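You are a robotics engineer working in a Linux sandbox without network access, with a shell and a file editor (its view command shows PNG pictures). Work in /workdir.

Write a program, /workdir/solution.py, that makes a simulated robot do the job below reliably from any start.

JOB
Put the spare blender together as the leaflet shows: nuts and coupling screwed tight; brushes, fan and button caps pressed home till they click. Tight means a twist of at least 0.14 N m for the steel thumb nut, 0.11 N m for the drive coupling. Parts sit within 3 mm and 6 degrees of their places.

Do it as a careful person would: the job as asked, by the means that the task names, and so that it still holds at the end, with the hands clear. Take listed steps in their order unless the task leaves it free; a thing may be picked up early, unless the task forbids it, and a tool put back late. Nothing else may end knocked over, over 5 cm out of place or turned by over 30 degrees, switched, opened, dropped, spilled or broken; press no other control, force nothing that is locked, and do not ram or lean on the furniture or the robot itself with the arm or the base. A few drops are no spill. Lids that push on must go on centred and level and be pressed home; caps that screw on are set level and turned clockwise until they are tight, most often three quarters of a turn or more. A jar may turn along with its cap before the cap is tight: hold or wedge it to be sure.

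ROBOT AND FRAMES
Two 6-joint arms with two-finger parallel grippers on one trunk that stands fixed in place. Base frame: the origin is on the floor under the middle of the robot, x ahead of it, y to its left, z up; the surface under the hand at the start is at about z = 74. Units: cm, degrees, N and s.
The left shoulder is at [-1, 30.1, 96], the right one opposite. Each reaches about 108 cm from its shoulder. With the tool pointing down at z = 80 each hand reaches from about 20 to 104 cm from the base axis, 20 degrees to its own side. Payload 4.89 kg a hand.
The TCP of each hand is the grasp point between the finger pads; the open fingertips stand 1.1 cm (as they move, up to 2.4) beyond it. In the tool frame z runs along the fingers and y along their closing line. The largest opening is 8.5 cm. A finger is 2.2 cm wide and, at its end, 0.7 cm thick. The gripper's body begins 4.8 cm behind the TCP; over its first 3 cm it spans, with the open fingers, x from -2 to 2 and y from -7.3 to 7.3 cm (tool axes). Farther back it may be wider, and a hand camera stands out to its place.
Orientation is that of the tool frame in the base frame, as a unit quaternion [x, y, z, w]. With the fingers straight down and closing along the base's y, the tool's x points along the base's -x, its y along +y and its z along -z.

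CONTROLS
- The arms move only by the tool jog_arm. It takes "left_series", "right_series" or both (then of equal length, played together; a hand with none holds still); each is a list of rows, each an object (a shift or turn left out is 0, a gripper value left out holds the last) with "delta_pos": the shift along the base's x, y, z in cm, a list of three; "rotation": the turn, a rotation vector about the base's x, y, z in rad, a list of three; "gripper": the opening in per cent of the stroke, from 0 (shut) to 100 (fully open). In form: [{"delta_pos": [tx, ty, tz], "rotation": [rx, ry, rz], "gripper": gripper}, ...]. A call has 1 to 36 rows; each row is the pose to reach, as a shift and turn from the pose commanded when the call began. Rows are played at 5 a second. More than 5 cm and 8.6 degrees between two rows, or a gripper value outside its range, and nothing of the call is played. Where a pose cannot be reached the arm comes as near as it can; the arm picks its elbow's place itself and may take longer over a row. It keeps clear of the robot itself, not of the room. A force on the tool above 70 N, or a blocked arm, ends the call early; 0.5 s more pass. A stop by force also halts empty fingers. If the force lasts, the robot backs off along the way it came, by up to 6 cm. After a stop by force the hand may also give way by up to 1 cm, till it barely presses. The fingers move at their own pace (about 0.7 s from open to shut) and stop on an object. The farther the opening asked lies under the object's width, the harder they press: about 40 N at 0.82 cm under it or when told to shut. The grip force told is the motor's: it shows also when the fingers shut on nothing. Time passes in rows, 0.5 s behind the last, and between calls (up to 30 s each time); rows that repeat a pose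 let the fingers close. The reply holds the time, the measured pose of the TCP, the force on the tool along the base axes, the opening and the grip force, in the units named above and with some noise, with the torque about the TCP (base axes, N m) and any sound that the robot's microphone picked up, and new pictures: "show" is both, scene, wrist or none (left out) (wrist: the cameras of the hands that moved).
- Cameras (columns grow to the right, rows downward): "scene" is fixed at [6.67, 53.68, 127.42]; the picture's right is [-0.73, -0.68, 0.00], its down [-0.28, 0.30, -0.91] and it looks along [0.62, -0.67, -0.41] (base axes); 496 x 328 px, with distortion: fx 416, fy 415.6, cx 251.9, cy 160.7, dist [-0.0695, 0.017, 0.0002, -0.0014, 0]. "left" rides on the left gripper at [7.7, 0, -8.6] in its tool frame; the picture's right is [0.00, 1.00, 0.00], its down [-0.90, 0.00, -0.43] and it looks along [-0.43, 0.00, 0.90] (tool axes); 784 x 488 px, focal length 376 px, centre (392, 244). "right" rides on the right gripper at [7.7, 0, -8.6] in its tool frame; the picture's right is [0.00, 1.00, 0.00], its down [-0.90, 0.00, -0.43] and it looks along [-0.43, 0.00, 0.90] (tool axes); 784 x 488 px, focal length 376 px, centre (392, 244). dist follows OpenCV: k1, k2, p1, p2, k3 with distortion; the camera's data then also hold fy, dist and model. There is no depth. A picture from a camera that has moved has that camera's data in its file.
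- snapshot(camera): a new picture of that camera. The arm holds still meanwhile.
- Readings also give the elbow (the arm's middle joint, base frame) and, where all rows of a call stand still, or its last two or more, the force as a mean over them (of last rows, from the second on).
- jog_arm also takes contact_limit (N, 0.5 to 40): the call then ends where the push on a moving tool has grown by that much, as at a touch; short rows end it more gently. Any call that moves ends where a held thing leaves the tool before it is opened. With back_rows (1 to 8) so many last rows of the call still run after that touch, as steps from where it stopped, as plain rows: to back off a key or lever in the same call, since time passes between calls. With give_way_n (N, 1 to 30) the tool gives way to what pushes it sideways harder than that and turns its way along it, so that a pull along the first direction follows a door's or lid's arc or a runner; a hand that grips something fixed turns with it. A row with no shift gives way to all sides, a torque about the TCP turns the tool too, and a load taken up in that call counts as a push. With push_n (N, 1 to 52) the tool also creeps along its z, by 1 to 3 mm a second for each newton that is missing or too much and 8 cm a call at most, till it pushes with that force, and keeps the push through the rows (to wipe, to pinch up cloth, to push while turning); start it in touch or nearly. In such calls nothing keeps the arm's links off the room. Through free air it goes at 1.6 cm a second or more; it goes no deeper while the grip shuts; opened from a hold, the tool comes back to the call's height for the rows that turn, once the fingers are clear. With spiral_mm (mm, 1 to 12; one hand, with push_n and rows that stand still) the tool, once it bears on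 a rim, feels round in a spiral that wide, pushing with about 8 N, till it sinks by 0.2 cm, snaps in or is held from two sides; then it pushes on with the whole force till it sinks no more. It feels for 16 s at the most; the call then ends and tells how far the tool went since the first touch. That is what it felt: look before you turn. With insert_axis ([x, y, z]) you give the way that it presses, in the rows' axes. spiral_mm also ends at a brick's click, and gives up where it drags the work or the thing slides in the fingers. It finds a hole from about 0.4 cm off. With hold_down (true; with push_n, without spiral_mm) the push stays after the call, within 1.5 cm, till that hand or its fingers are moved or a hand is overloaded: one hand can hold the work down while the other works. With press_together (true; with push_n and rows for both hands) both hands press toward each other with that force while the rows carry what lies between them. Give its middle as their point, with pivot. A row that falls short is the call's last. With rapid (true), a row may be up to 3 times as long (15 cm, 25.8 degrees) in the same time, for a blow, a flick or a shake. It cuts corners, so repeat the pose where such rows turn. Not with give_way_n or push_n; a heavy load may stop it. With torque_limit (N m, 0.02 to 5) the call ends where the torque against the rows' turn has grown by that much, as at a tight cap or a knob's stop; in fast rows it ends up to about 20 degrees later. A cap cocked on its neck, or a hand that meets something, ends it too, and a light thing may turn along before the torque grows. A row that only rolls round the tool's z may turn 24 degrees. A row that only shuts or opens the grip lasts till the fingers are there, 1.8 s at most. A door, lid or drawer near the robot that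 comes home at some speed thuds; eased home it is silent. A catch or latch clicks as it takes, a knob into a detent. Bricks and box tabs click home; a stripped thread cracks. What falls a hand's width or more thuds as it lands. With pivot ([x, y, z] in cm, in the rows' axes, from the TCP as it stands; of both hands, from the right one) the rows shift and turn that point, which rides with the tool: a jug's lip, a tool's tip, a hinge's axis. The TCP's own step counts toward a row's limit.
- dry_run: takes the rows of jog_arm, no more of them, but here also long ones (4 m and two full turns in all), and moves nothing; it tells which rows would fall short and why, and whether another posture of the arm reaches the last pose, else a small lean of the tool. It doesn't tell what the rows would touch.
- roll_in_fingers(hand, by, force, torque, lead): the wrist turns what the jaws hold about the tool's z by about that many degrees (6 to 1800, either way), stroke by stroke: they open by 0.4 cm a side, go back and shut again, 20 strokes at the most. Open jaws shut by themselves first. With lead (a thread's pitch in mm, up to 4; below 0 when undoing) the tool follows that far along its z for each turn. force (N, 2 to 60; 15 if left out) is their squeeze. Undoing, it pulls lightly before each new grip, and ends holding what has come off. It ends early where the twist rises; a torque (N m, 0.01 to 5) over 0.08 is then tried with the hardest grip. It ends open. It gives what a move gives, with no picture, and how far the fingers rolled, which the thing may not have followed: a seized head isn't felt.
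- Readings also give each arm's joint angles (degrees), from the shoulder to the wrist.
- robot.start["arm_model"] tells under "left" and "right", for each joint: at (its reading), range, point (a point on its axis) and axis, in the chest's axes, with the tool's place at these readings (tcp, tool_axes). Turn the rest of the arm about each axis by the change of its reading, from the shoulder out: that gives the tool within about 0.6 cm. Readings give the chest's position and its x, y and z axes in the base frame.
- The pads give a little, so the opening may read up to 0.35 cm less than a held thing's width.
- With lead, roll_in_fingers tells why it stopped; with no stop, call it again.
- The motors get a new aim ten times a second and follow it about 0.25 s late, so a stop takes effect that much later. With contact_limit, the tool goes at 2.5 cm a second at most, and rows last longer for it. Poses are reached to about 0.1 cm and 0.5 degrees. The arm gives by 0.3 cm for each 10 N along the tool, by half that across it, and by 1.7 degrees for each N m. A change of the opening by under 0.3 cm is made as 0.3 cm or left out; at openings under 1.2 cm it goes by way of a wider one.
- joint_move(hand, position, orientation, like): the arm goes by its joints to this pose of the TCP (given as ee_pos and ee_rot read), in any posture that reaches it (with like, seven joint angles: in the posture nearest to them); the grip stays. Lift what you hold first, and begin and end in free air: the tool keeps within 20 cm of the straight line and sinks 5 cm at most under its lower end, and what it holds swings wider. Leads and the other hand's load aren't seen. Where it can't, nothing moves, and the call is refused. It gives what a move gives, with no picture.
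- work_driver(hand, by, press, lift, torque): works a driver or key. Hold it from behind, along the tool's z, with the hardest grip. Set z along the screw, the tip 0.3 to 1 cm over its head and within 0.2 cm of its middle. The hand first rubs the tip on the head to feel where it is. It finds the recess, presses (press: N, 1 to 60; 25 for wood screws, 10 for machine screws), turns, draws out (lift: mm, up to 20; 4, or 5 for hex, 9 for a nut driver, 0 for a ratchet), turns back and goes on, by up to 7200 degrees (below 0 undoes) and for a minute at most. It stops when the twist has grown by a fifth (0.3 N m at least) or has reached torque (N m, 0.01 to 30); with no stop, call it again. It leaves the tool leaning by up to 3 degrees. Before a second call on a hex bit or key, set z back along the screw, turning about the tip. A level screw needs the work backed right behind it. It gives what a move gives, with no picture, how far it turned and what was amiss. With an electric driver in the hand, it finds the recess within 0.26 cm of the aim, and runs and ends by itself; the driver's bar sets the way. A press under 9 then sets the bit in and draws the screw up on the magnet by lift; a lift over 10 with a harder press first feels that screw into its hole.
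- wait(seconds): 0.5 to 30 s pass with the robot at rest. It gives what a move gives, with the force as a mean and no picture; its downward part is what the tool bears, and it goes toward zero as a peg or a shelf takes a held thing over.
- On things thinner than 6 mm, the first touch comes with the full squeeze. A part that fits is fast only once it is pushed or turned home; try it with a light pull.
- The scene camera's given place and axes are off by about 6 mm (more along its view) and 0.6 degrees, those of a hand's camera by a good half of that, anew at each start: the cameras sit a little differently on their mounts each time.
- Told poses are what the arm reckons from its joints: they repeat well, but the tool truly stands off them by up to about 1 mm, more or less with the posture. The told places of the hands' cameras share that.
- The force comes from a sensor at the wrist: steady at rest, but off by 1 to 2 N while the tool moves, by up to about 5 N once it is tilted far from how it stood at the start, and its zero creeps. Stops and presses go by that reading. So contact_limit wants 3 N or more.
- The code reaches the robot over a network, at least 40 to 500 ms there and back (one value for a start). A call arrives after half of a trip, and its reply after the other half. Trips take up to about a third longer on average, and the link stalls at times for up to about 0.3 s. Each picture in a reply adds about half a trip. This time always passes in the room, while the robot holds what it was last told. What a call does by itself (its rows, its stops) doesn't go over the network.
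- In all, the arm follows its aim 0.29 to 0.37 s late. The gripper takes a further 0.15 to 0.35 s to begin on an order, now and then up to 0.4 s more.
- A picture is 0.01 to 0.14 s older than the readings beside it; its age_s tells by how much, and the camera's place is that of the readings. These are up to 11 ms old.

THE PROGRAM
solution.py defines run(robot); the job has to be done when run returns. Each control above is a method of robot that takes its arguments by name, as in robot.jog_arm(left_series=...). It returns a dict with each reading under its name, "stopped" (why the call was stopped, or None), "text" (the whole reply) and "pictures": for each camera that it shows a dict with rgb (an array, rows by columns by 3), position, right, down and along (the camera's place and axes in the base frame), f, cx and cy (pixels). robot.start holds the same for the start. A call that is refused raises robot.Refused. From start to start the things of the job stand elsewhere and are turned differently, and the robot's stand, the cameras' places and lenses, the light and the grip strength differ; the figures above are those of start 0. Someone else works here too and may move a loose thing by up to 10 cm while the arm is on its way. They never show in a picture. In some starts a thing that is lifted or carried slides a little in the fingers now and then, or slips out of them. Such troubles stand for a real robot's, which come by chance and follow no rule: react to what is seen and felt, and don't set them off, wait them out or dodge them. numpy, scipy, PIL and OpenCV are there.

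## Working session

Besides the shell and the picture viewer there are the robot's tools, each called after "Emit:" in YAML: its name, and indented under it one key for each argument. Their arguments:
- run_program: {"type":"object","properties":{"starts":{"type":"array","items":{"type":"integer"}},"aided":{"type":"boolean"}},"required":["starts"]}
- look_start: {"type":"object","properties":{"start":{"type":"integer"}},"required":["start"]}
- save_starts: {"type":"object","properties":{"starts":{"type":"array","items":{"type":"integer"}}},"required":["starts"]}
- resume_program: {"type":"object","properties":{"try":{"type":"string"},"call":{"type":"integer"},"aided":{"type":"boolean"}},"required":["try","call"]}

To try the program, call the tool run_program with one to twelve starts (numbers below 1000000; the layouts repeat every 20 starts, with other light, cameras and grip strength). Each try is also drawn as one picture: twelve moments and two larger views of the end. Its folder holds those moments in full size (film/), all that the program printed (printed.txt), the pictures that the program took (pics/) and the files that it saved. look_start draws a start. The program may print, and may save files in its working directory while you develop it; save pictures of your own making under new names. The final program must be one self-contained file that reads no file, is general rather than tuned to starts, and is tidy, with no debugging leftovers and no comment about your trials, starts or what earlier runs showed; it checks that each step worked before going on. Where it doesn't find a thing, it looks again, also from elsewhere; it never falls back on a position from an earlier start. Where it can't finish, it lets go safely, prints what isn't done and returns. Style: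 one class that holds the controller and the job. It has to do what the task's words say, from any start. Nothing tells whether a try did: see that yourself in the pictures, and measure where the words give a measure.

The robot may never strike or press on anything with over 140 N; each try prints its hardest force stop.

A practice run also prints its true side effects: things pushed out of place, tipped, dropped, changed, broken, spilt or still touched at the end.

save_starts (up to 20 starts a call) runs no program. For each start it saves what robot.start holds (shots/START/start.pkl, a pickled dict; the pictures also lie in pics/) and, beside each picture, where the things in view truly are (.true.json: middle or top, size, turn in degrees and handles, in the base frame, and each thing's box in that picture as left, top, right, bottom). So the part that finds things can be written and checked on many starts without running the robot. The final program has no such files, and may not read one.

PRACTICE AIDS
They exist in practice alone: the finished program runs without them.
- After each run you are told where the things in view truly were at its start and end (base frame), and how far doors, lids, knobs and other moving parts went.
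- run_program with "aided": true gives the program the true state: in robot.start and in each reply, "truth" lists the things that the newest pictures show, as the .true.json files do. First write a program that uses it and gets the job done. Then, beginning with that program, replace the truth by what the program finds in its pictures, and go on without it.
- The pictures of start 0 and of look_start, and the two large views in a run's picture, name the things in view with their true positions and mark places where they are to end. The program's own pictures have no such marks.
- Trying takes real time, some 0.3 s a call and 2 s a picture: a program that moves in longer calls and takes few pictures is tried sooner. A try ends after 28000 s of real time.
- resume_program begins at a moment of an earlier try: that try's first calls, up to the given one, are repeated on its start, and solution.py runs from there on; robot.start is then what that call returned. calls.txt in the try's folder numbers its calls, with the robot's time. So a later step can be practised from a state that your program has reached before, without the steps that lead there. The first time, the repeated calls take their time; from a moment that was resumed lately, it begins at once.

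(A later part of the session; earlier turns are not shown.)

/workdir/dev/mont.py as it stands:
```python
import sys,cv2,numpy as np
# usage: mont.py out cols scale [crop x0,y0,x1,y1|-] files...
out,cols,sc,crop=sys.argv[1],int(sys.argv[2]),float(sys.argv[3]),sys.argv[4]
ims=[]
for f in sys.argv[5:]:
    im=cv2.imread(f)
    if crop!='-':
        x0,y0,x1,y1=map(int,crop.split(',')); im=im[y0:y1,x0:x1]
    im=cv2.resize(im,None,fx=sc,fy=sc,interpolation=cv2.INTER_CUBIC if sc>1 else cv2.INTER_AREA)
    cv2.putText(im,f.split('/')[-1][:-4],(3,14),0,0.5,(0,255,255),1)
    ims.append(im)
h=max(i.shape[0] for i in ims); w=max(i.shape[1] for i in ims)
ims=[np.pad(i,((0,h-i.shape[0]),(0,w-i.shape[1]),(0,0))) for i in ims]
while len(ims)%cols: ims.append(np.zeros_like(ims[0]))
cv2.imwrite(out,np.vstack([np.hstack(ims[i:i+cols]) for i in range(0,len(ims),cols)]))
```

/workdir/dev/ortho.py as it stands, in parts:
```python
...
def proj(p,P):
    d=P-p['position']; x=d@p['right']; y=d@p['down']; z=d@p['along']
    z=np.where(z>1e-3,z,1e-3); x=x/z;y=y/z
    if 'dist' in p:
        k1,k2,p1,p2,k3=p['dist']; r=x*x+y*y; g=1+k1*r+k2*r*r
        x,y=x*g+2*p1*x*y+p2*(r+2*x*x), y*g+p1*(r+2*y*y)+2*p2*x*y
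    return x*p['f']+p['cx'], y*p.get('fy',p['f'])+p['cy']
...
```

View /workdir/view/a.png

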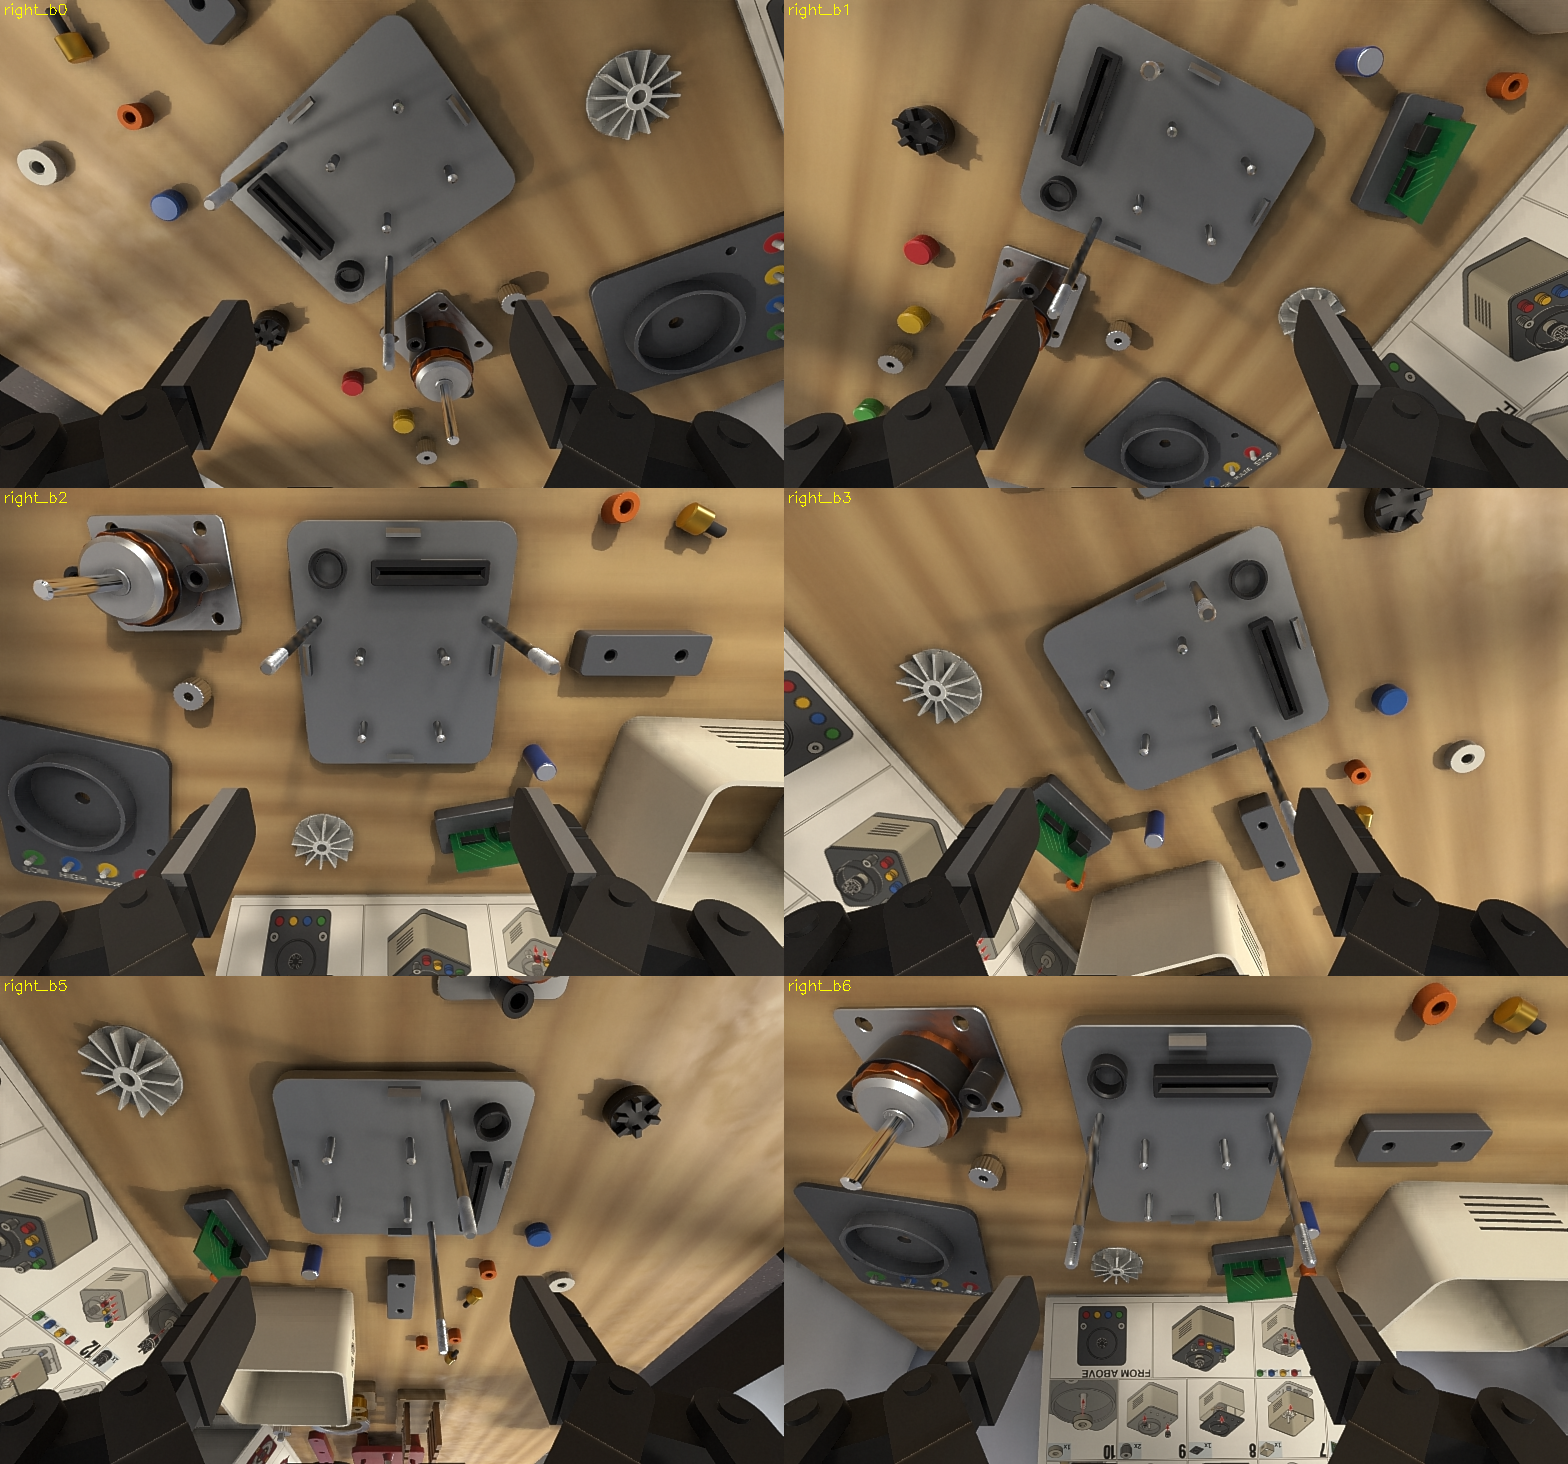

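View /workdir/view/b.png

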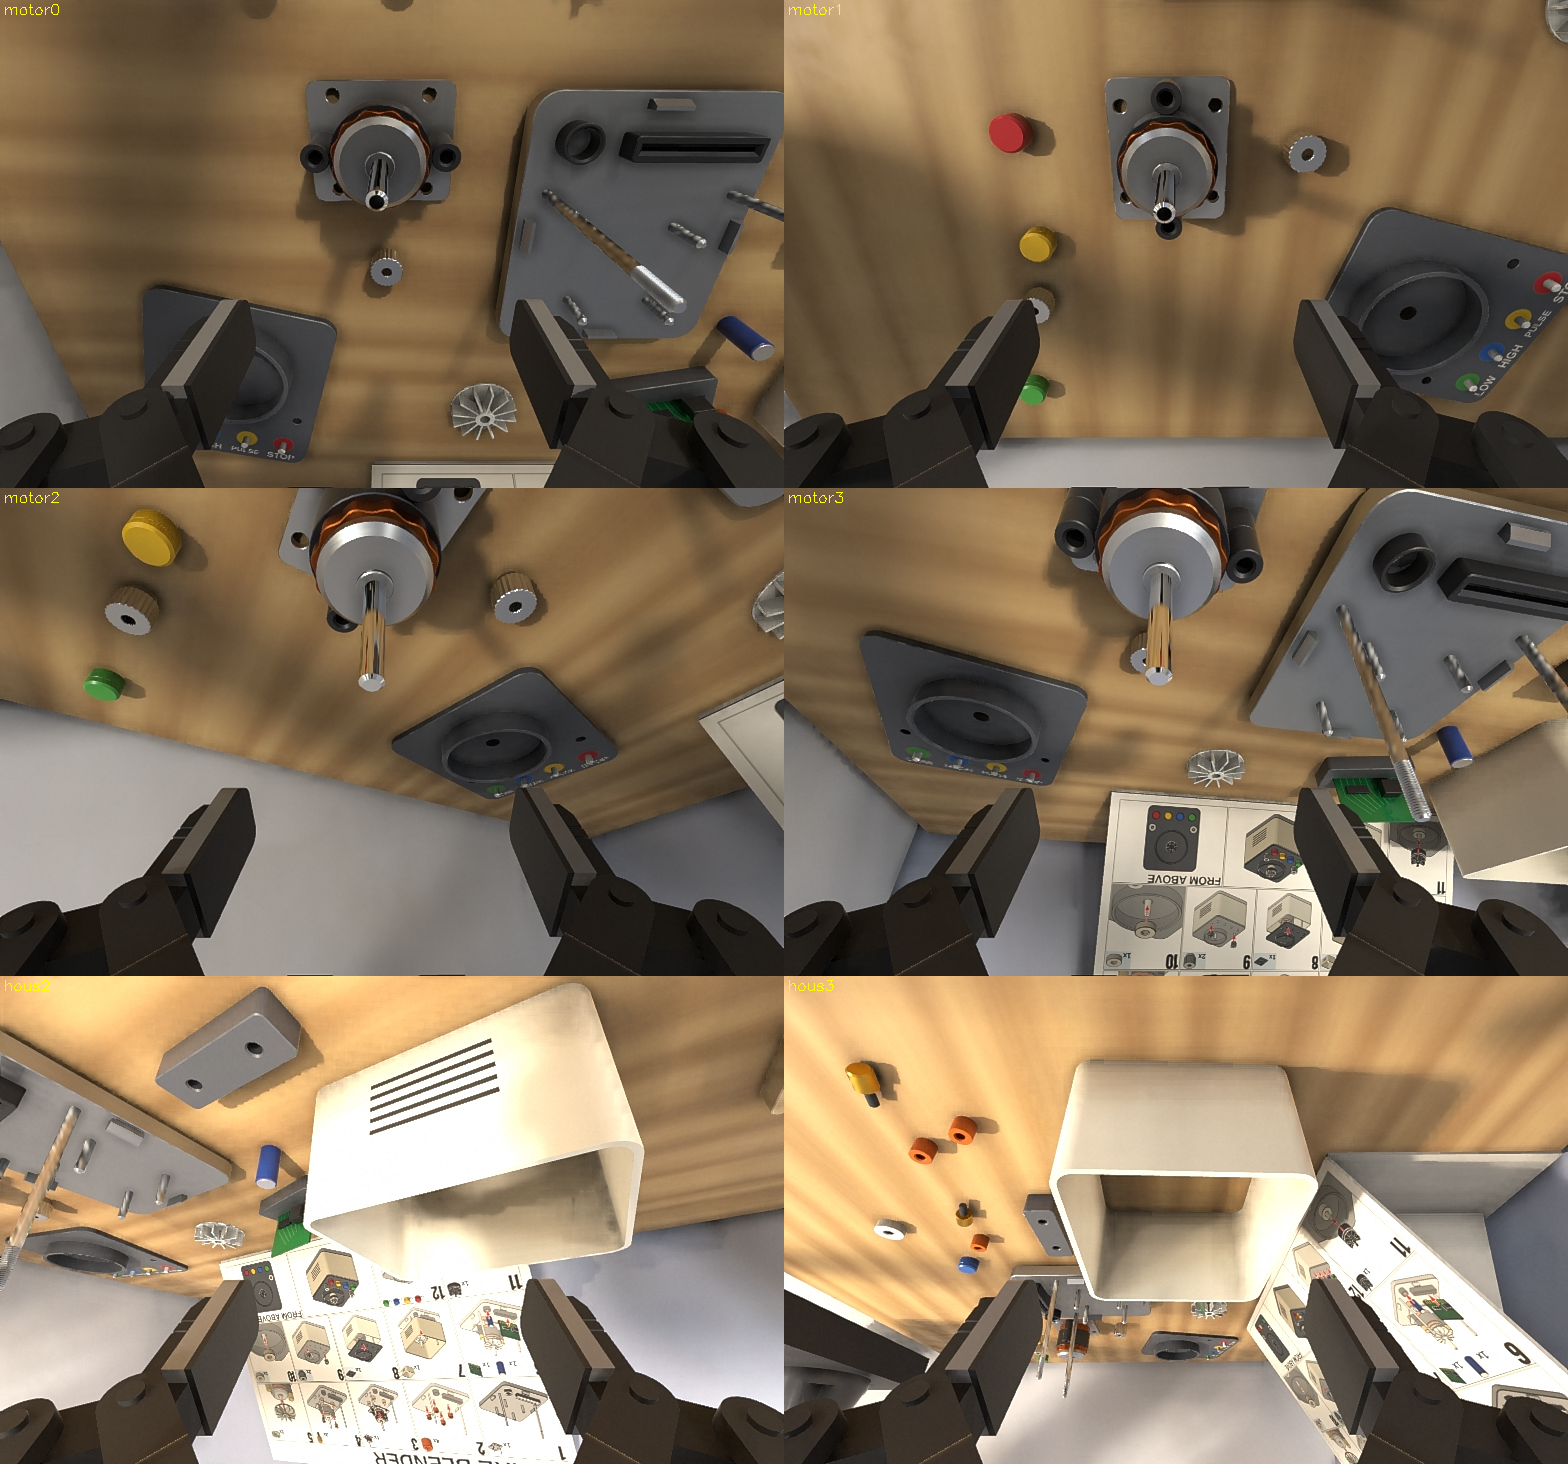

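```bash
cd /workdir; R=runs/005_start2; python3 dev/mont.py view/a.png 4 2 290,0,500,260 $R/coup{0,1,2,3}.png $R/seal{0,2}.png $R/brush{0,1,2,3}.png $R/fan{0,1}.png;  python3 dev/mont.py view/b.png 2 1 - $R/board{0,3}.png $R/deck2.png $R/hous1.png
```

```text
(no output)
```

View /workdir/view/a.png

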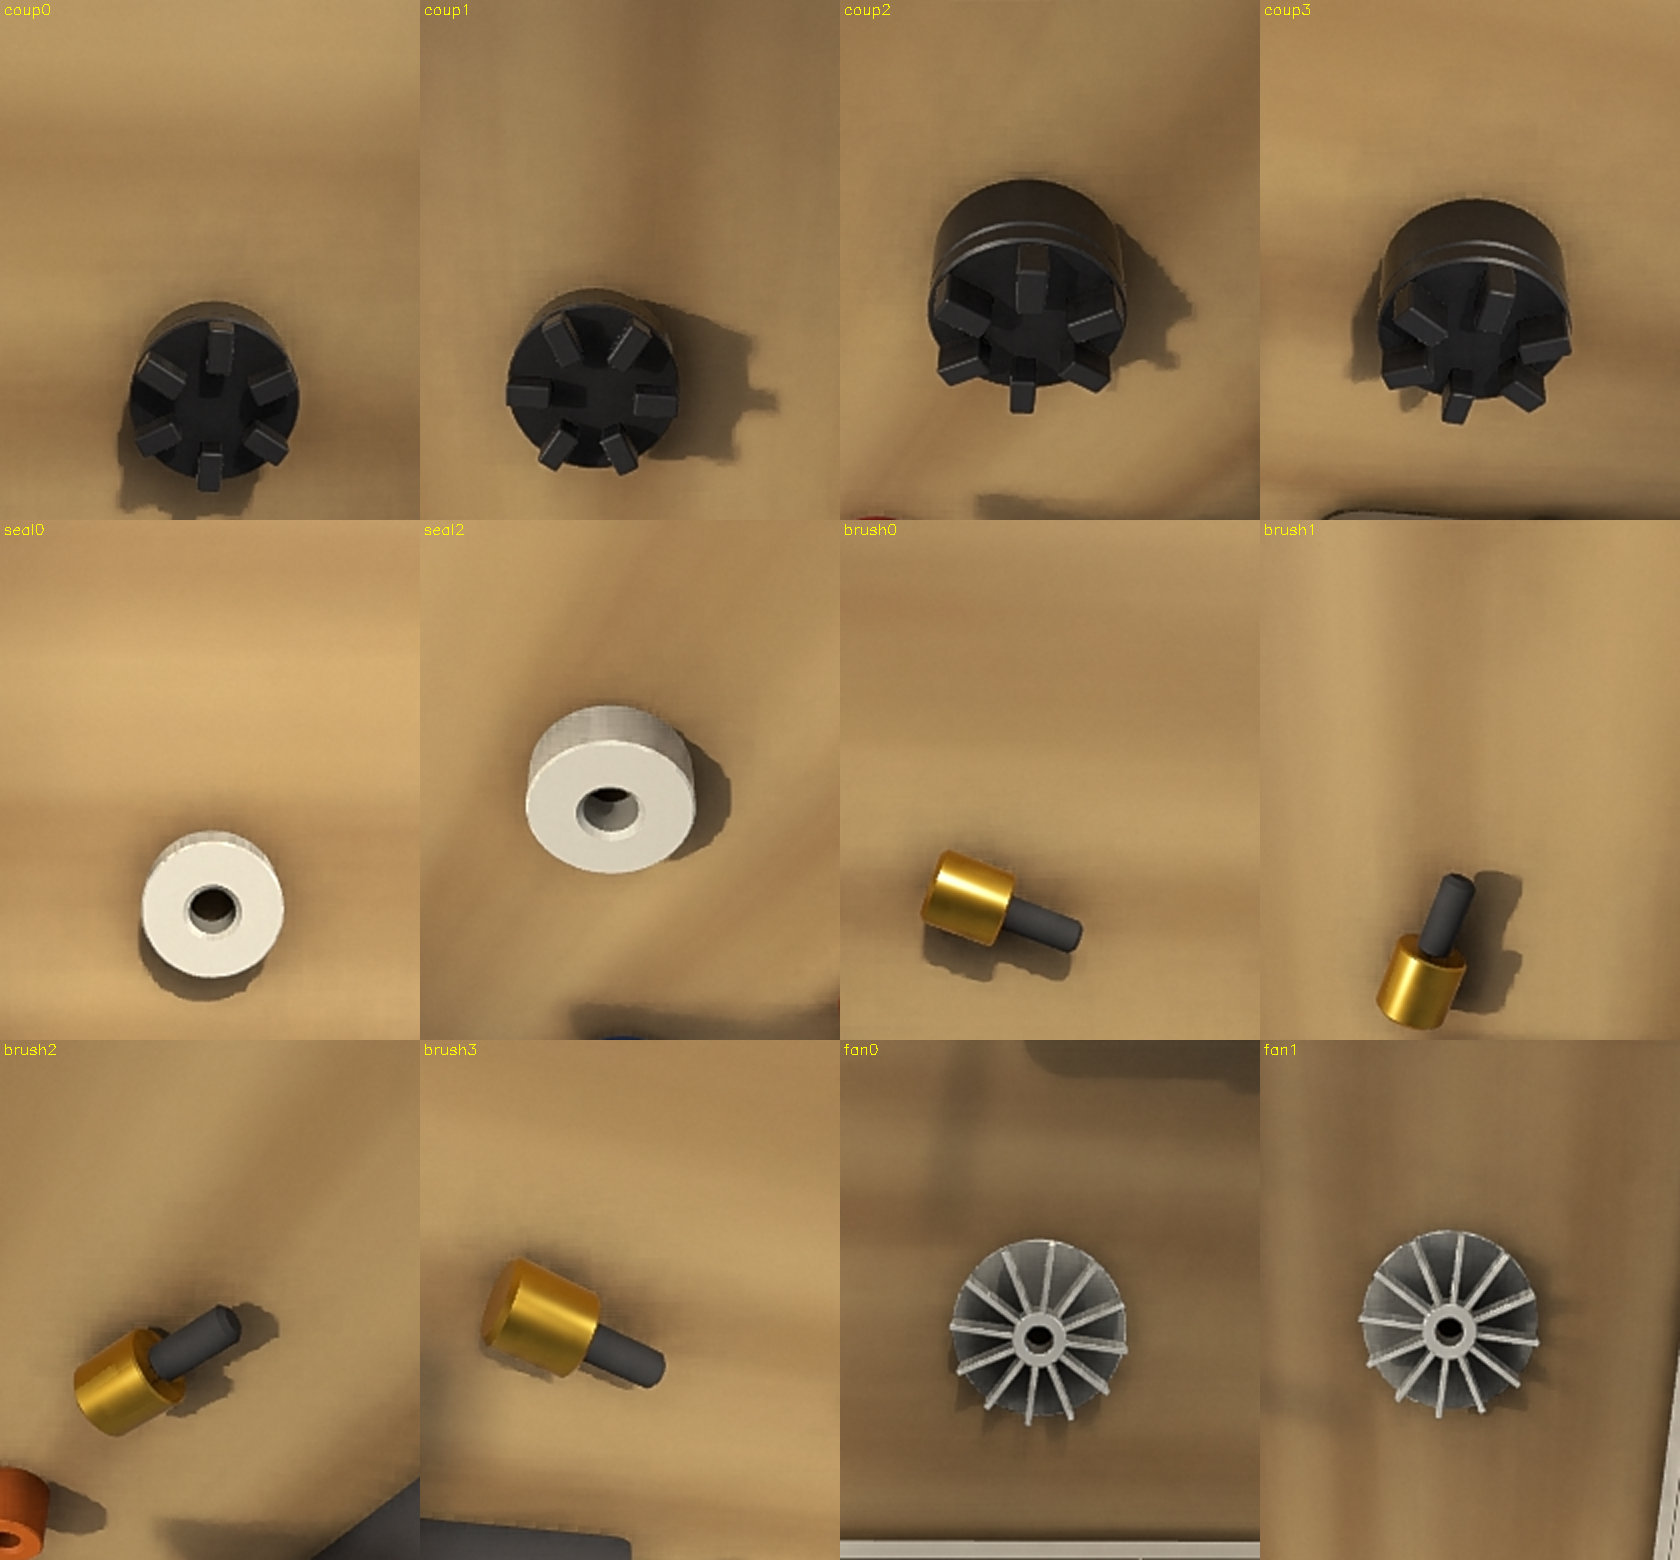

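View /workdir/view/b.png

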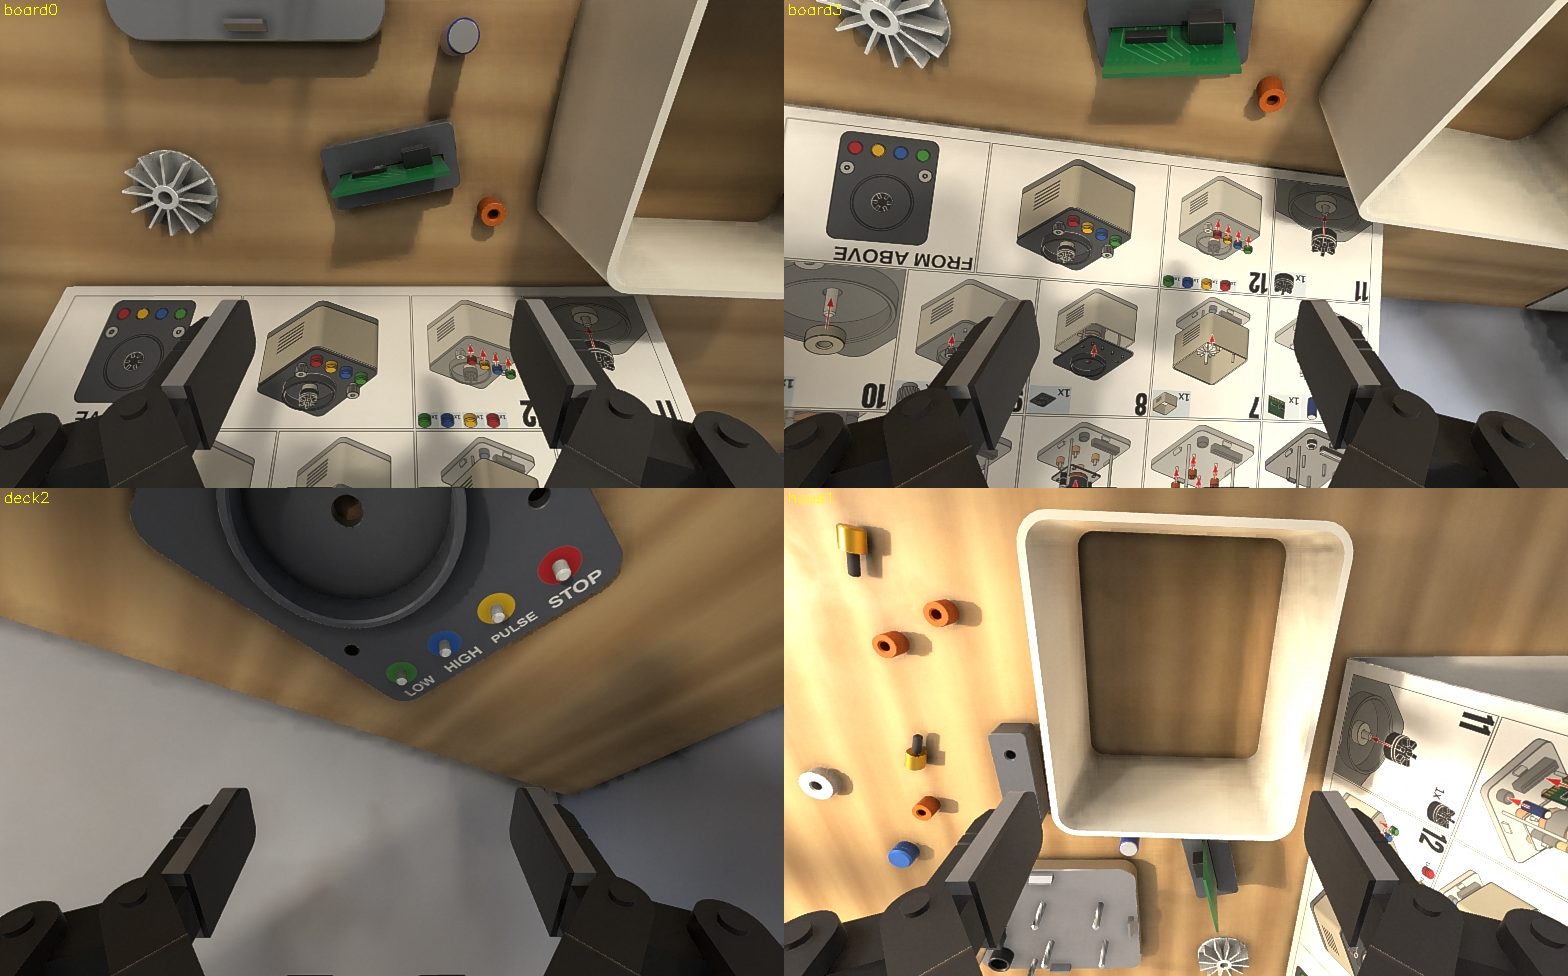

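```bash
cd /workdir; cat > dev/vis.py <<'E'
import numpy as np, cv2, pickle
from scipy.spatial.transform import Rotation as Rot
from scipy.optimize import least_squares
def prism(x,y,a,b,r,z0,z1,hole=0,n=None): return (x,y,a,b,r,z0,z1,hole)
def cyl(x,y,r,z0,z1,hole=0): return (x,y,r,r,r,z0,z1,hole)
def sdf(S,P):
    S=np.asarray(S); P=P[...,None,:]
    q=np.abs(P[...,:2]-S[:,:2])-S[:,2:4]+S[:,4:5]
    d=np.hypot(np.maximum(q[...,0],0),np.maximum(q[...,1],0))+np.minimum(q.max(-1),0)-S[:,4]
    h=S[:,7]>0
    dz=np.maximum(S[:,5]-P[...,2],P[...,2]-S[:,6])-0.1*h
    d=np.maximum(d,dz)
    out=d[...,~h].min(-1)
    return np.maximum(out,-d[...,h].min(-1)) if h.any() else out
def rim(s,s0,step):
    x,y,a,b,r=s[:5]; a0,b0,r0=s0[2:5]
    P=[];T=[]
    for k in range(4):
        c,sn=np.cos(k*np.pi/2),np.sin(k*np.pi/2); M=np.array([[c,-sn],[sn,c]])
        A,B,B0=(a,b,b0) if k%2==0 else (b,a,a0)
        n=int(round(2*(B0-r0)/step))
        if n>0:
            t=((np.arange(n)+.5)/n*2-1)*(B-r)
            P.append(np.c_[np.full(n,A),t]@M.T); T.append(np.tile(M@[0,1],(n,1)))
        n=max(int(round(np.pi/2*r0/step)),3 if r0==a0 else 0)
        if n>0:
            t=(np.arange(n)+.5)/n*np.pi/2
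            P.append(np.c_[A-r+r*np.cos(t),B-r+r*np.sin(t)]@M.T); T.append(np.c_[-np.sin(t),np.cos(t)]@M.T)
    return np.vstack(P)+[x,y],np.vstack(T)
def edges(S,S0,eye,step):
    P=[];T=[];I=[]
    for i,(s,s0) in enumerate(zip(S,S0)):
        p,t=rim(s,s0,step)
        for z in ((s[5],s[6]) if s0[6]>s0[5] else (s[6],)):
            P.append(np.c_[p,np.full(len(p),z)]); T.append(np.c_[t,np.zeros(len(t))]); I+=[i]*len(p)
        n=int(round((s0[6]-s0[5])/step))
        if s0[2]==s0[3]==s0[4] and not s[7] and n>0:
            d=eye[:2]-np.array(s[:2]); D=np.hypot(*d); a=np.arctan2(d[1],d[0]); b=np.arccos(min(1,s[4]/D))
            zz=s[5]+(np.arange(n)+.5)/n*(s[6]-s[5])
            for g in(a-b,a+b):
                P.append(np.c_[np.full(n,s[0]+s[4]*np.cos(g)),np.full(n,s[1]+s[4]*np.sin(g)),zz]); T.append(np.tile([0,0,1.],(n,1))); I+=[i]*n
    return np.vstack(P),np.vstack(T),np.array(I)
RAY=np.cumsum(np.linspace(0.06,0.4,50))
def visible(S,P,eye):
    d=eye-P; d/=np.linalg.norm(d,axis=1)[:,None]
    return sdf(S,P[:,None]+d[:,None]*RAY[:,None]).min(1)>-0.02
class View:
    def __init__(s,f,hand=None):
        d=pickle.load(open(f,'rb')); s.d=d; p=d['pic']; s.rgb=p['rgb']; s.name=f
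        s.R0=Rot.from_matrix(np.c_[p['right'],p['down'],p['along']]).as_matrix(); s.p0=np.array(p['position'],float); s.f=p['f']
        s.hand=hand
        g=cv2.GaussianBlur(s.rgb.astype('f4'),(0,0),0.7); g=np.sqrt(g+5)
        s.img=g
    def cam(s,c):
        return s.R0@Rot.from_rotvec(np.radians(c[3:6])).as_matrix(), s.p0+s.R0@c[:3], s.f*(1+(c[6] if len(c)>6 else 0)/100)
def project(P,cam):
    R,p,f=cam; q=(P-p)@R
    return q[:,:2]/q[:,2:]*f+[391.5,243.5]
def free(uv):
    u,v=uv.T
    return (u>6)&(u<777)&(v>6)&(v<482)&((v<285)|(abs(u-395)<108))
def search(img,uv,nr,rng):
    t=np.arange(-rng-1.5,rng+1.51,0.5)
    X=(uv[:,None,0]+nr[:,None,0]*t).astype('f4'); Y=(uv[:,None,1]+nr[:,None,1]*t).astype('f4')
    pr=sum(cv2.remap(img,X+np.float32(k)*nr[:,1:2].astype('f4'),Y-np.float32(k)*nr[:,0:1].astype('f4'),cv2.INTER_LINEAR,borderMode=cv2.BORDER_REPLICATE) for k in(-1,0,1))/3
    g=np.linalg.norm(pr[:,2:]-pr[:,:-2],axis=2); t=t[1:-1]
    pk=(g[:,1:-1]>=g[:,:-2])&(g[:,1:-1]>g[:,2:])
    sc=np.sqrt(g[:,1:-1])*pk*np.exp(-0.5*(t[1:-1]/(0.7*rng))**2)
    i=sc.argmax(1)+1; k=np.arange(len(uv))
    a,b,c=g[k,i-1],g[k,i],g[k,i+1]
    off=t[i]+0.5*np.clip(0.5*(a-c)/np.minimum(a-2*b+c,-1e-6),-1,1)
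    return off,b*(sc.max(1)>0)
def pose(v):
    return Rot.from_rotvec(np.radians([v[4] if len(v)>4 else 0,v[5] if len(v)>5 else 0,0])).as_matrix()@Rot.from_euler('z',v[3],degrees=True).as_matrix(), np.array(v[:3],float)
def fit(par,free_keys,scene,views,ranges=(8,5,3,2,2),step=0.3,prior={},verbose=True,mask=free):
    """par: dict of floats; scene(par,view)->[(solids,R,t)], cam(par,view)"""
    par=dict(par); x0={k:par[k] for k in free_keys}
    def camof(p,v): return v.cam(np.array([p.get(f'{v.hand}{i}',0.) for i in range(7)]))
    for rng in ranges:
        data=[]
        for v in views:
            cam=camof(par,v)
            for j,(S,R,t) in enumerate(scene(par,v)):
                eye=(cam[1]-t)@R; P,T,I=edges(S,S,eye,step)
                ok=visible(S,P,eye); Pw=P@R.T+t
                uv=project(Pw,cam); d=project(Pw+0.01*T@R.T,cam)-uv; L=np.linalg.norm(d,axis=1); d/=L[:,None]; nr=np.c_[-d[:,1],d[:,0]]
                ok&=mask(uv)&(L>0.4*np.median(L)); idx=np.where(ok)[0]
                if len(idx)==0: continue
                off,g=search(v.img,uv[idx],nr[idx],rng)
                w=np.sqrt(np.clip(g/0.8,0,1))*(g>0.12)
                data.append((v,j,S,idx,uv[idx]+nr[idx]*off[:,None],nr[idx],w,I[idx]))
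        def res(x):
            p=dict(par); p.update(zip(free_keys,x)); out=[]; sc={}
            for v,j,S0,idx,q,nr,w,I in data:
                cam=camof(p,v)
                if v not in sc: sc[v]=scene(p,v)
                S,R,t=sc[v][j]
                P=edges(S,S0,(cam[1]-t)@R,step)[0][idx]
                out.append(((project(P@R.T+t,cam)-q)*nr).sum(1)*w)
            out.append([(p[k]-x0[k])/prior.get(k,3.)*0.3 for k in free_keys])
            return np.concatenate(out)
        r=least_squares(res,[par[k] for k in free_keys],loss='cauchy',f_scale=max(0.4,rng/5),max_nfev=6,diff_step=None)
        par.update(zip(free_keys,r.x))
    if verbose:
        e=res(r.x); k=0; o=[]
        for v,j,S0,idx,q,nr,w,I in data:
            ee=e[k:k+len(idx)][w>0.5]; k+=len(idx); o.append(f'{np.median(abs(ee)):.2f}')
        print('med res',' '.join(o))
        print({k:round(float(par[k]),3) for k in free_keys})
    return par
def draw(par,scene,v,zoom=2,step=0.15,crop=True):
    cam=v.cam(np.array([par.get(f'{v.hand}{i}',0.) for i in range(7)])); U=[]
    for S,R,t in scene(par,v):
        eye=(cam[1]-t)@R; P,T,I=edges(S,S,eye,step); U.append(project(P[visible(S,P,eye)]@R.T+t,cam))
    U=np.vstack(U); im=cv2.resize(v.rgb[:,:,::-1],None,fx=zoom,fy=zoom,interpolation=cv2.INTER_CUBIC)
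    Z=np.round((U+0.5)*zoom-0.5).astype(int)
    for u in Z: cv2.circle(im,tuple(map(int,u)),0,(0,255,0),-1)
    if crop:
        a=np.maximum(Z.min(0)-20,0); b=Z.max(0)+20; im=im[a[1]:b[1],a[0]:b[0]]
    return im
def tile(ims,cols,out):
    h=max(i.shape[0] for i in ims); w=max(i.shape[1] for i in ims)
    ims=[np.pad(i,((0,h-i.shape[0]),(0,w-i.shape[1]),(0,0))) for i in ims]
    while len(ims)%cols: ims.append(np.zeros_like(ims[0]))
    cv2.imwrite(out,np.vstack([np.hstack(ims[i:i+cols]) for i in range(0,len(ims),cols)]))
E
cat > dev/m1.py <<'E'
import sys; sys.path.insert(0,'dev')
from vis import *
R='runs/005_start2/'
V=[View(R+f'right_b{k}.pkl','r') for k in range(10)]
def plate(p,full=True):
    S=[prism(0,0,p['A'],p['B'],p['cr'],-p['th'],0)]
    if full:
        S+=[cyl(p['sx']+i*p['sp'],j*p['sp'],p['sr'],0,p['sh']) for i in(-1,1) for j in(-1,1)]
        S+=[cyl(p['rx'],j*p['ry'],p['rr'],0,p['rh']) for j in(-1,1)]
        S+=[cyl(p['cx'],p['cy'],p['co'],0,p['ch']),cyl(p['cx'],p['cy'],p['ci'],0.2,p['ch'],1)]
        S+=[prism(p['lx'],p['ly'],p['la'],p['lb'],0.05,0,p['lh'])]
        S+=[prism(p['kx'],p['ky'],p['ka'],p['kb'],0.3,-p['th'],p['kh'])]+[cyl(p['kx'],p['ky']+j*p['kp'],p['kr'],p['kh']-1.5,p['kh'],1) for j in(-1,1)]
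    return S
par=dict(x=60.3,y=-17.3,z=75.2,a=0,A=8.3,B=7,cr=1.5,th=1.2,sx=2.2,sp=2.7,sr=.28,sh=2.3,rx=-2.56,ry=5.55,rr=.28,rh=11,cx=-5.8,cy=-4.5,co=1.15,ci=.85,ch=.8,lx=-5.5,ly=1.7,la=.8,lb=3.5,lh=1.,kx=-.3,ky=15.5,ka=1.4,kb=4,kh=.8,kp=2.2,kr=.42)
for i in range(7): par[f'r{i}']=0.; par[f'l{i}']=0.
if __name__=='__main__':
    sc=lambda p,v:[(plate(p,False),*pose([p['x'],p['y'],p['z'],p['a']]))]
    par=fit(par,['x','y','z','a'],sc,V,ranges=(20,12),step=0.6)
    par=fit(par,['x','y','z','a','th','cr']+[f'r{i}' for i in range(6)],sc,V,step=0.6)
    sc=lambda p,v:[(plate(p),*pose([p['x'],p['y'],p['z'],p['a']]))]
    pickle.dump(par,open('dev/par1.pkl','wb'))
    tile([draw(par,sc,V[k]) for k in(2,5,6,7)],2,'view/a.png')
E
time python3 dev/m1.py
```

```text
med res 4.24 2.56 3.29 2.10 6.26 4.23 1.62 1.58 3.58 3.27
{'x': 59.868, 'y': -17.214, 'z': 74.597, 'a': -0.143}
med res 0.41 0.50 0.55 0.39 0.63 0.44 0.29 0.34 0.68 0.64
{'x': 59.892, 'y': -17.243, 'z': 74.58, 'a': -0.259, 'th': 1.281, 'cr': 2.045, 'r0': -0.443, 'r1': 0.351, 'r2': 0.2, 'r3': 0.846, 'r4': 0.803, 'r5': 0.217}
real	0m2.799s
user	0m3.858s
sys	0m0.263s
```

View /workdir/view/a.png

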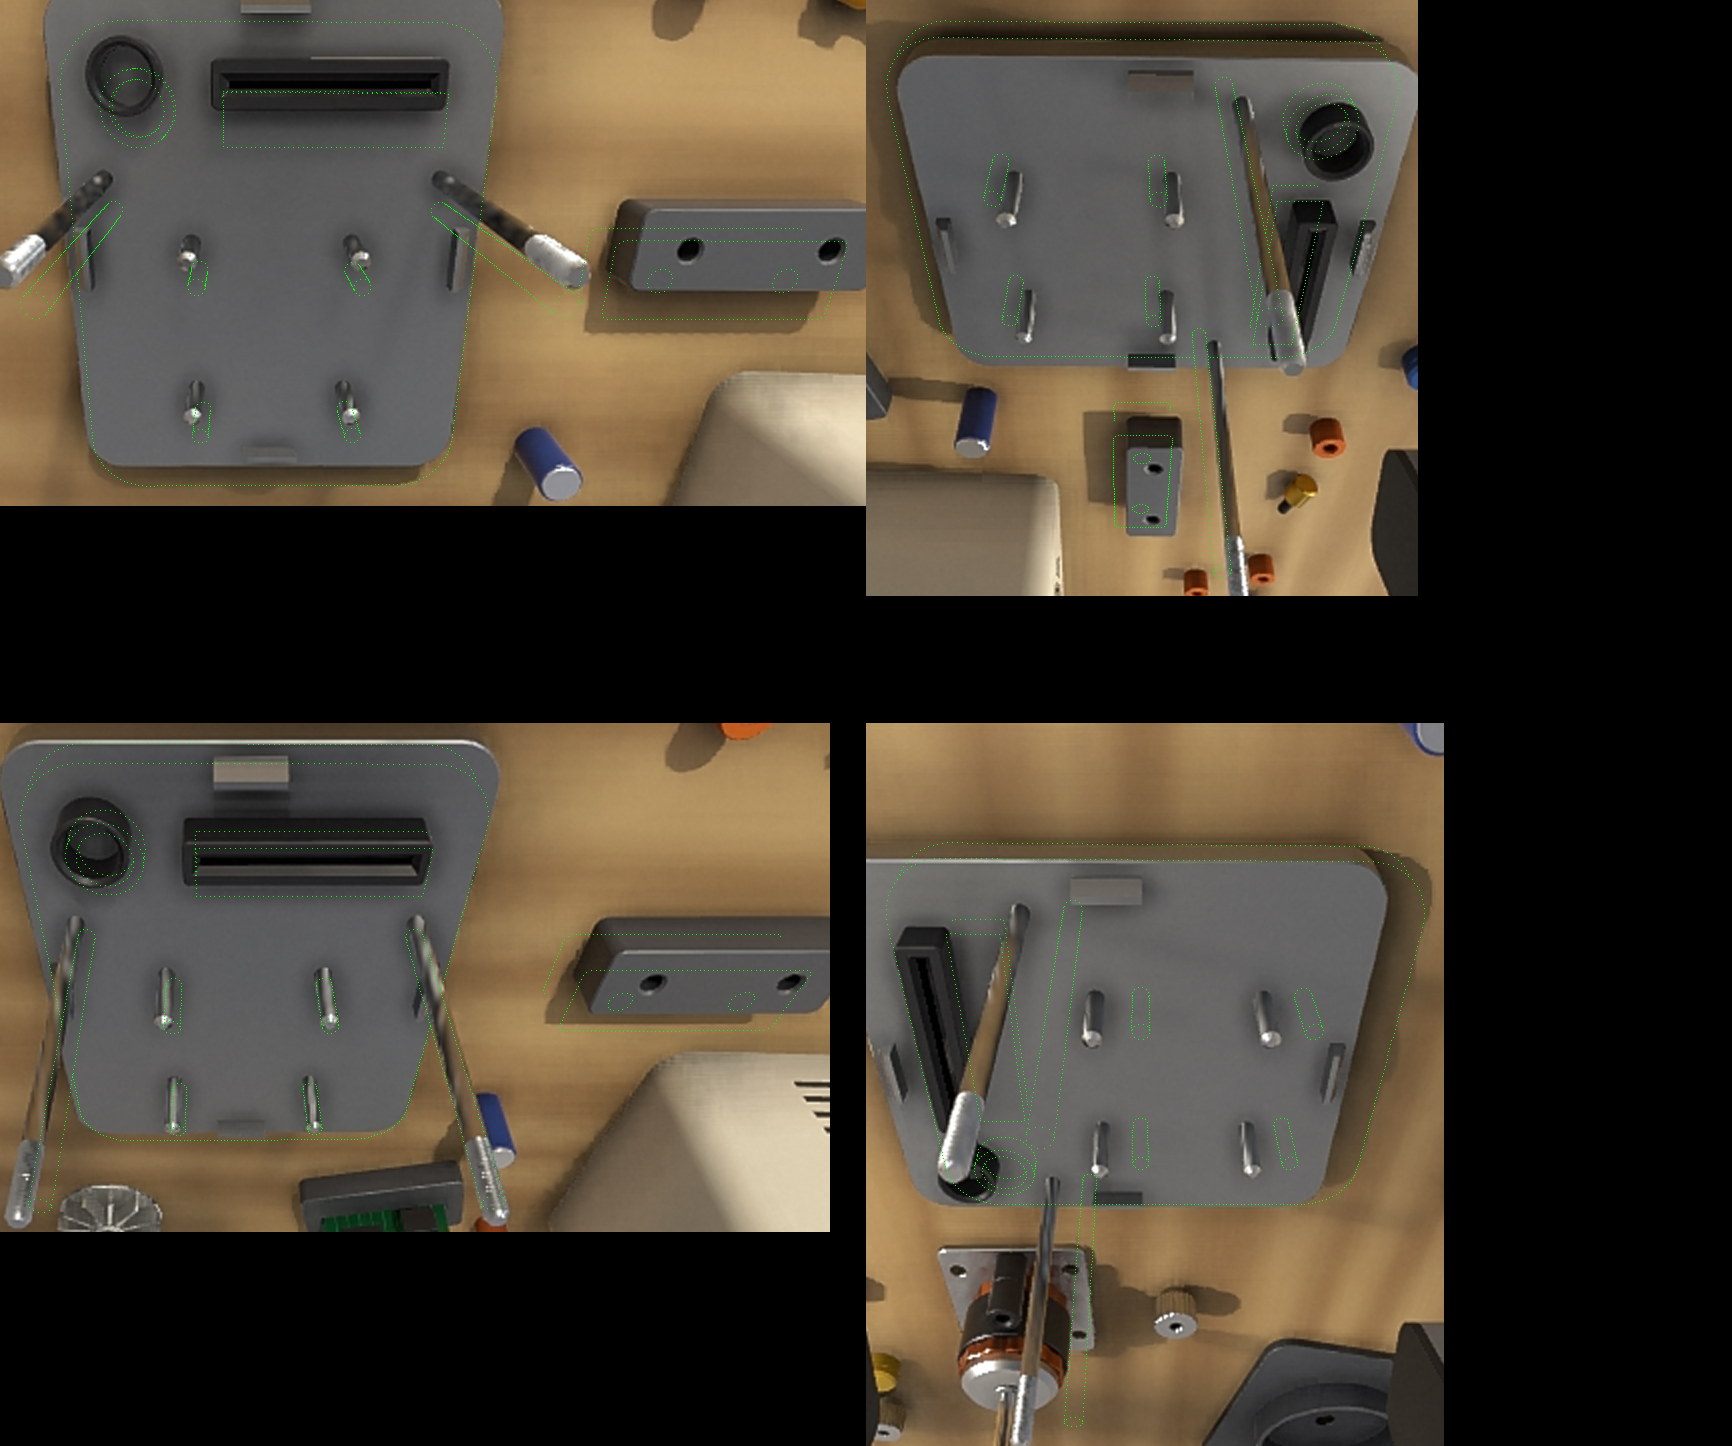

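```bash
cd /workdir; cat >> dev/vis.py <<'E'
def grad(v,sig):
    if not hasattr(v,'G'): v.G={}
    if sig not in v.G:
        gx=cv2.Sobel(v.img,cv2.CV_32F,1,0)/8; gy=cv2.Sobel(v.img,cv2.CV_32F,0,1)/8
        J=np.dstack([(gx*gx).sum(2),(gx*gy).sum(2),(gy*gy).sum(2)])
        m=J[...,0]+J[...,2]
        Z=np.dstack([J[...,0]-J[...,2],2*J[...,1]])/(m+0.05)[...,None]
        v.G[sig]=cv2.GaussianBlur(Z,(0,0),sig)
    return v.G[sig]
def coarse(par,scene,views,span,d,sig=2,keys=('x','y'),step=0.4,mask=free):
    g=np.arange(-span,span+1e-6,d); D=np.stack([*np.meshgrid(g,g),np.zeros((len(g),len(g)))],-1).reshape(-1,3); tot=0;n=0
    for v in views:
        cam=v.cam(np.array([par.get(f'{v.hand}{i}',0.) for i in range(7)]))
        for S,R,t in scene(par,v):
            eye=(cam[1]-t)@R; P,T,I=edges(S,S,eye,step); ok=visible(S,P,eye); Pw=P[ok]@R.T+t
            uv=project(Pw,cam); dd=project(Pw+0.01*T[ok]@R.T,cam)-uv; a=np.arctan2(dd[:,1],dd[:,0])
            U=project((Pw[None]+D[:,None]).reshape(-1,3),cam); m=mask(U).reshape(len(D),-1); U=U.reshape(len(D),-1,2).astype('f4')
            Z=cv2.remap(grad(v,sig),U[...,0],U[...,1],1)
            tot=tot-((Z[...,0]*np.cos(2*a)+Z[...,1]*np.sin(2*a))*m).sum(1); n+=len(a)
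    i=tot.argmax(); p=dict(par); p[keys[0]]+=D[i,0]; p[keys[1]]+=D[i,1]
    return p,tot[i]/n
E
cat > dev/m2.py <<'E'
from m1 import *
sc=lambda p,v:[(plate(p)[:-3],*pose([p['x'],p['y'],p['z'],p['a']]))]
par['z']=75.4
par,s=coarse(par,sc,V,3,0.15); print(par['x'],par['y'],s)
C=[f'r{i}' for i in range(6)]
par=fit(par,['x','y','z','a']+C,sc,V,ranges=(8,5,4),step=0.5)
sc=lambda p,v:[(plate(p),*pose([p['x'],p['y'],p['z'],p['a']]))]
par=fit(par,['x','y','z','a']+C+'th cr sx sp sr sh rx ry rr rh cx cy co ci ch lx ly la lb lh kx ky ka kb kh kp kr'.split(),sc,V,ranges=(8,6,4,3,2),step=0.4)
pickle.dump(par,open('dev/par1.pkl','wb'))
tile([draw(par,sc,V[k]) for k in(2,5,6,7)],2,'view/a.png')
E
time python3 dev/m2.py
```

```text
58.8 -17.300000000000004 0.29831795112771375
med res 1.73 1.20 0.59 1.03 1.47 0.86 0.80 1.09 0.61 0.43
{'x': 58.734, 'y': -17.18, 'z': 75.536, 'a': -0.259, 'r0': 0.055, 'r1': -0.033, 'r2': -0.389, 'r3': -0.344, 'r4': 0.263, 'r5': 0.14}
med res 0.35 0.30 0.41 0.36 0.29 0.34 0.38 0.38 0.32 0.36
{'x': 58.92, 'y': -16.974, 'z': 75.515, 'a': -0.165, 'r0': 0.251, 'r1': 0.125, 'r2': -0.258, 'r3': -0.297, 'r4': 0.292, 'r5': 0.055, 'th': 1.221, 'cr': 1.449, 'sx': 2.011, 'sp': 2.704, 'sr': 0.109, 'sh': 2.457, 'rx': -2.59, 'ry': 5.505, 'rr': 0.271, 'rh': 11.384, 'cx': -5.694, 'cy': -4.51, 'co': 1.08, 'ci': 1.096, 'ch': 1.209, 'lx': -5.508, 'ly': 1.47, 'la': 0.671, 'lb': 3.352, 'lh': 1.423, 'kx': -0.291, 'ky': 16.449, 'ka': 1.349, 'kb': 4.182, 'kh': 0.487, 'kp': 2.396, 'kr': 0.323}
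real	0m31.978s
user	0m36.450s
sys	0m0.378s
```

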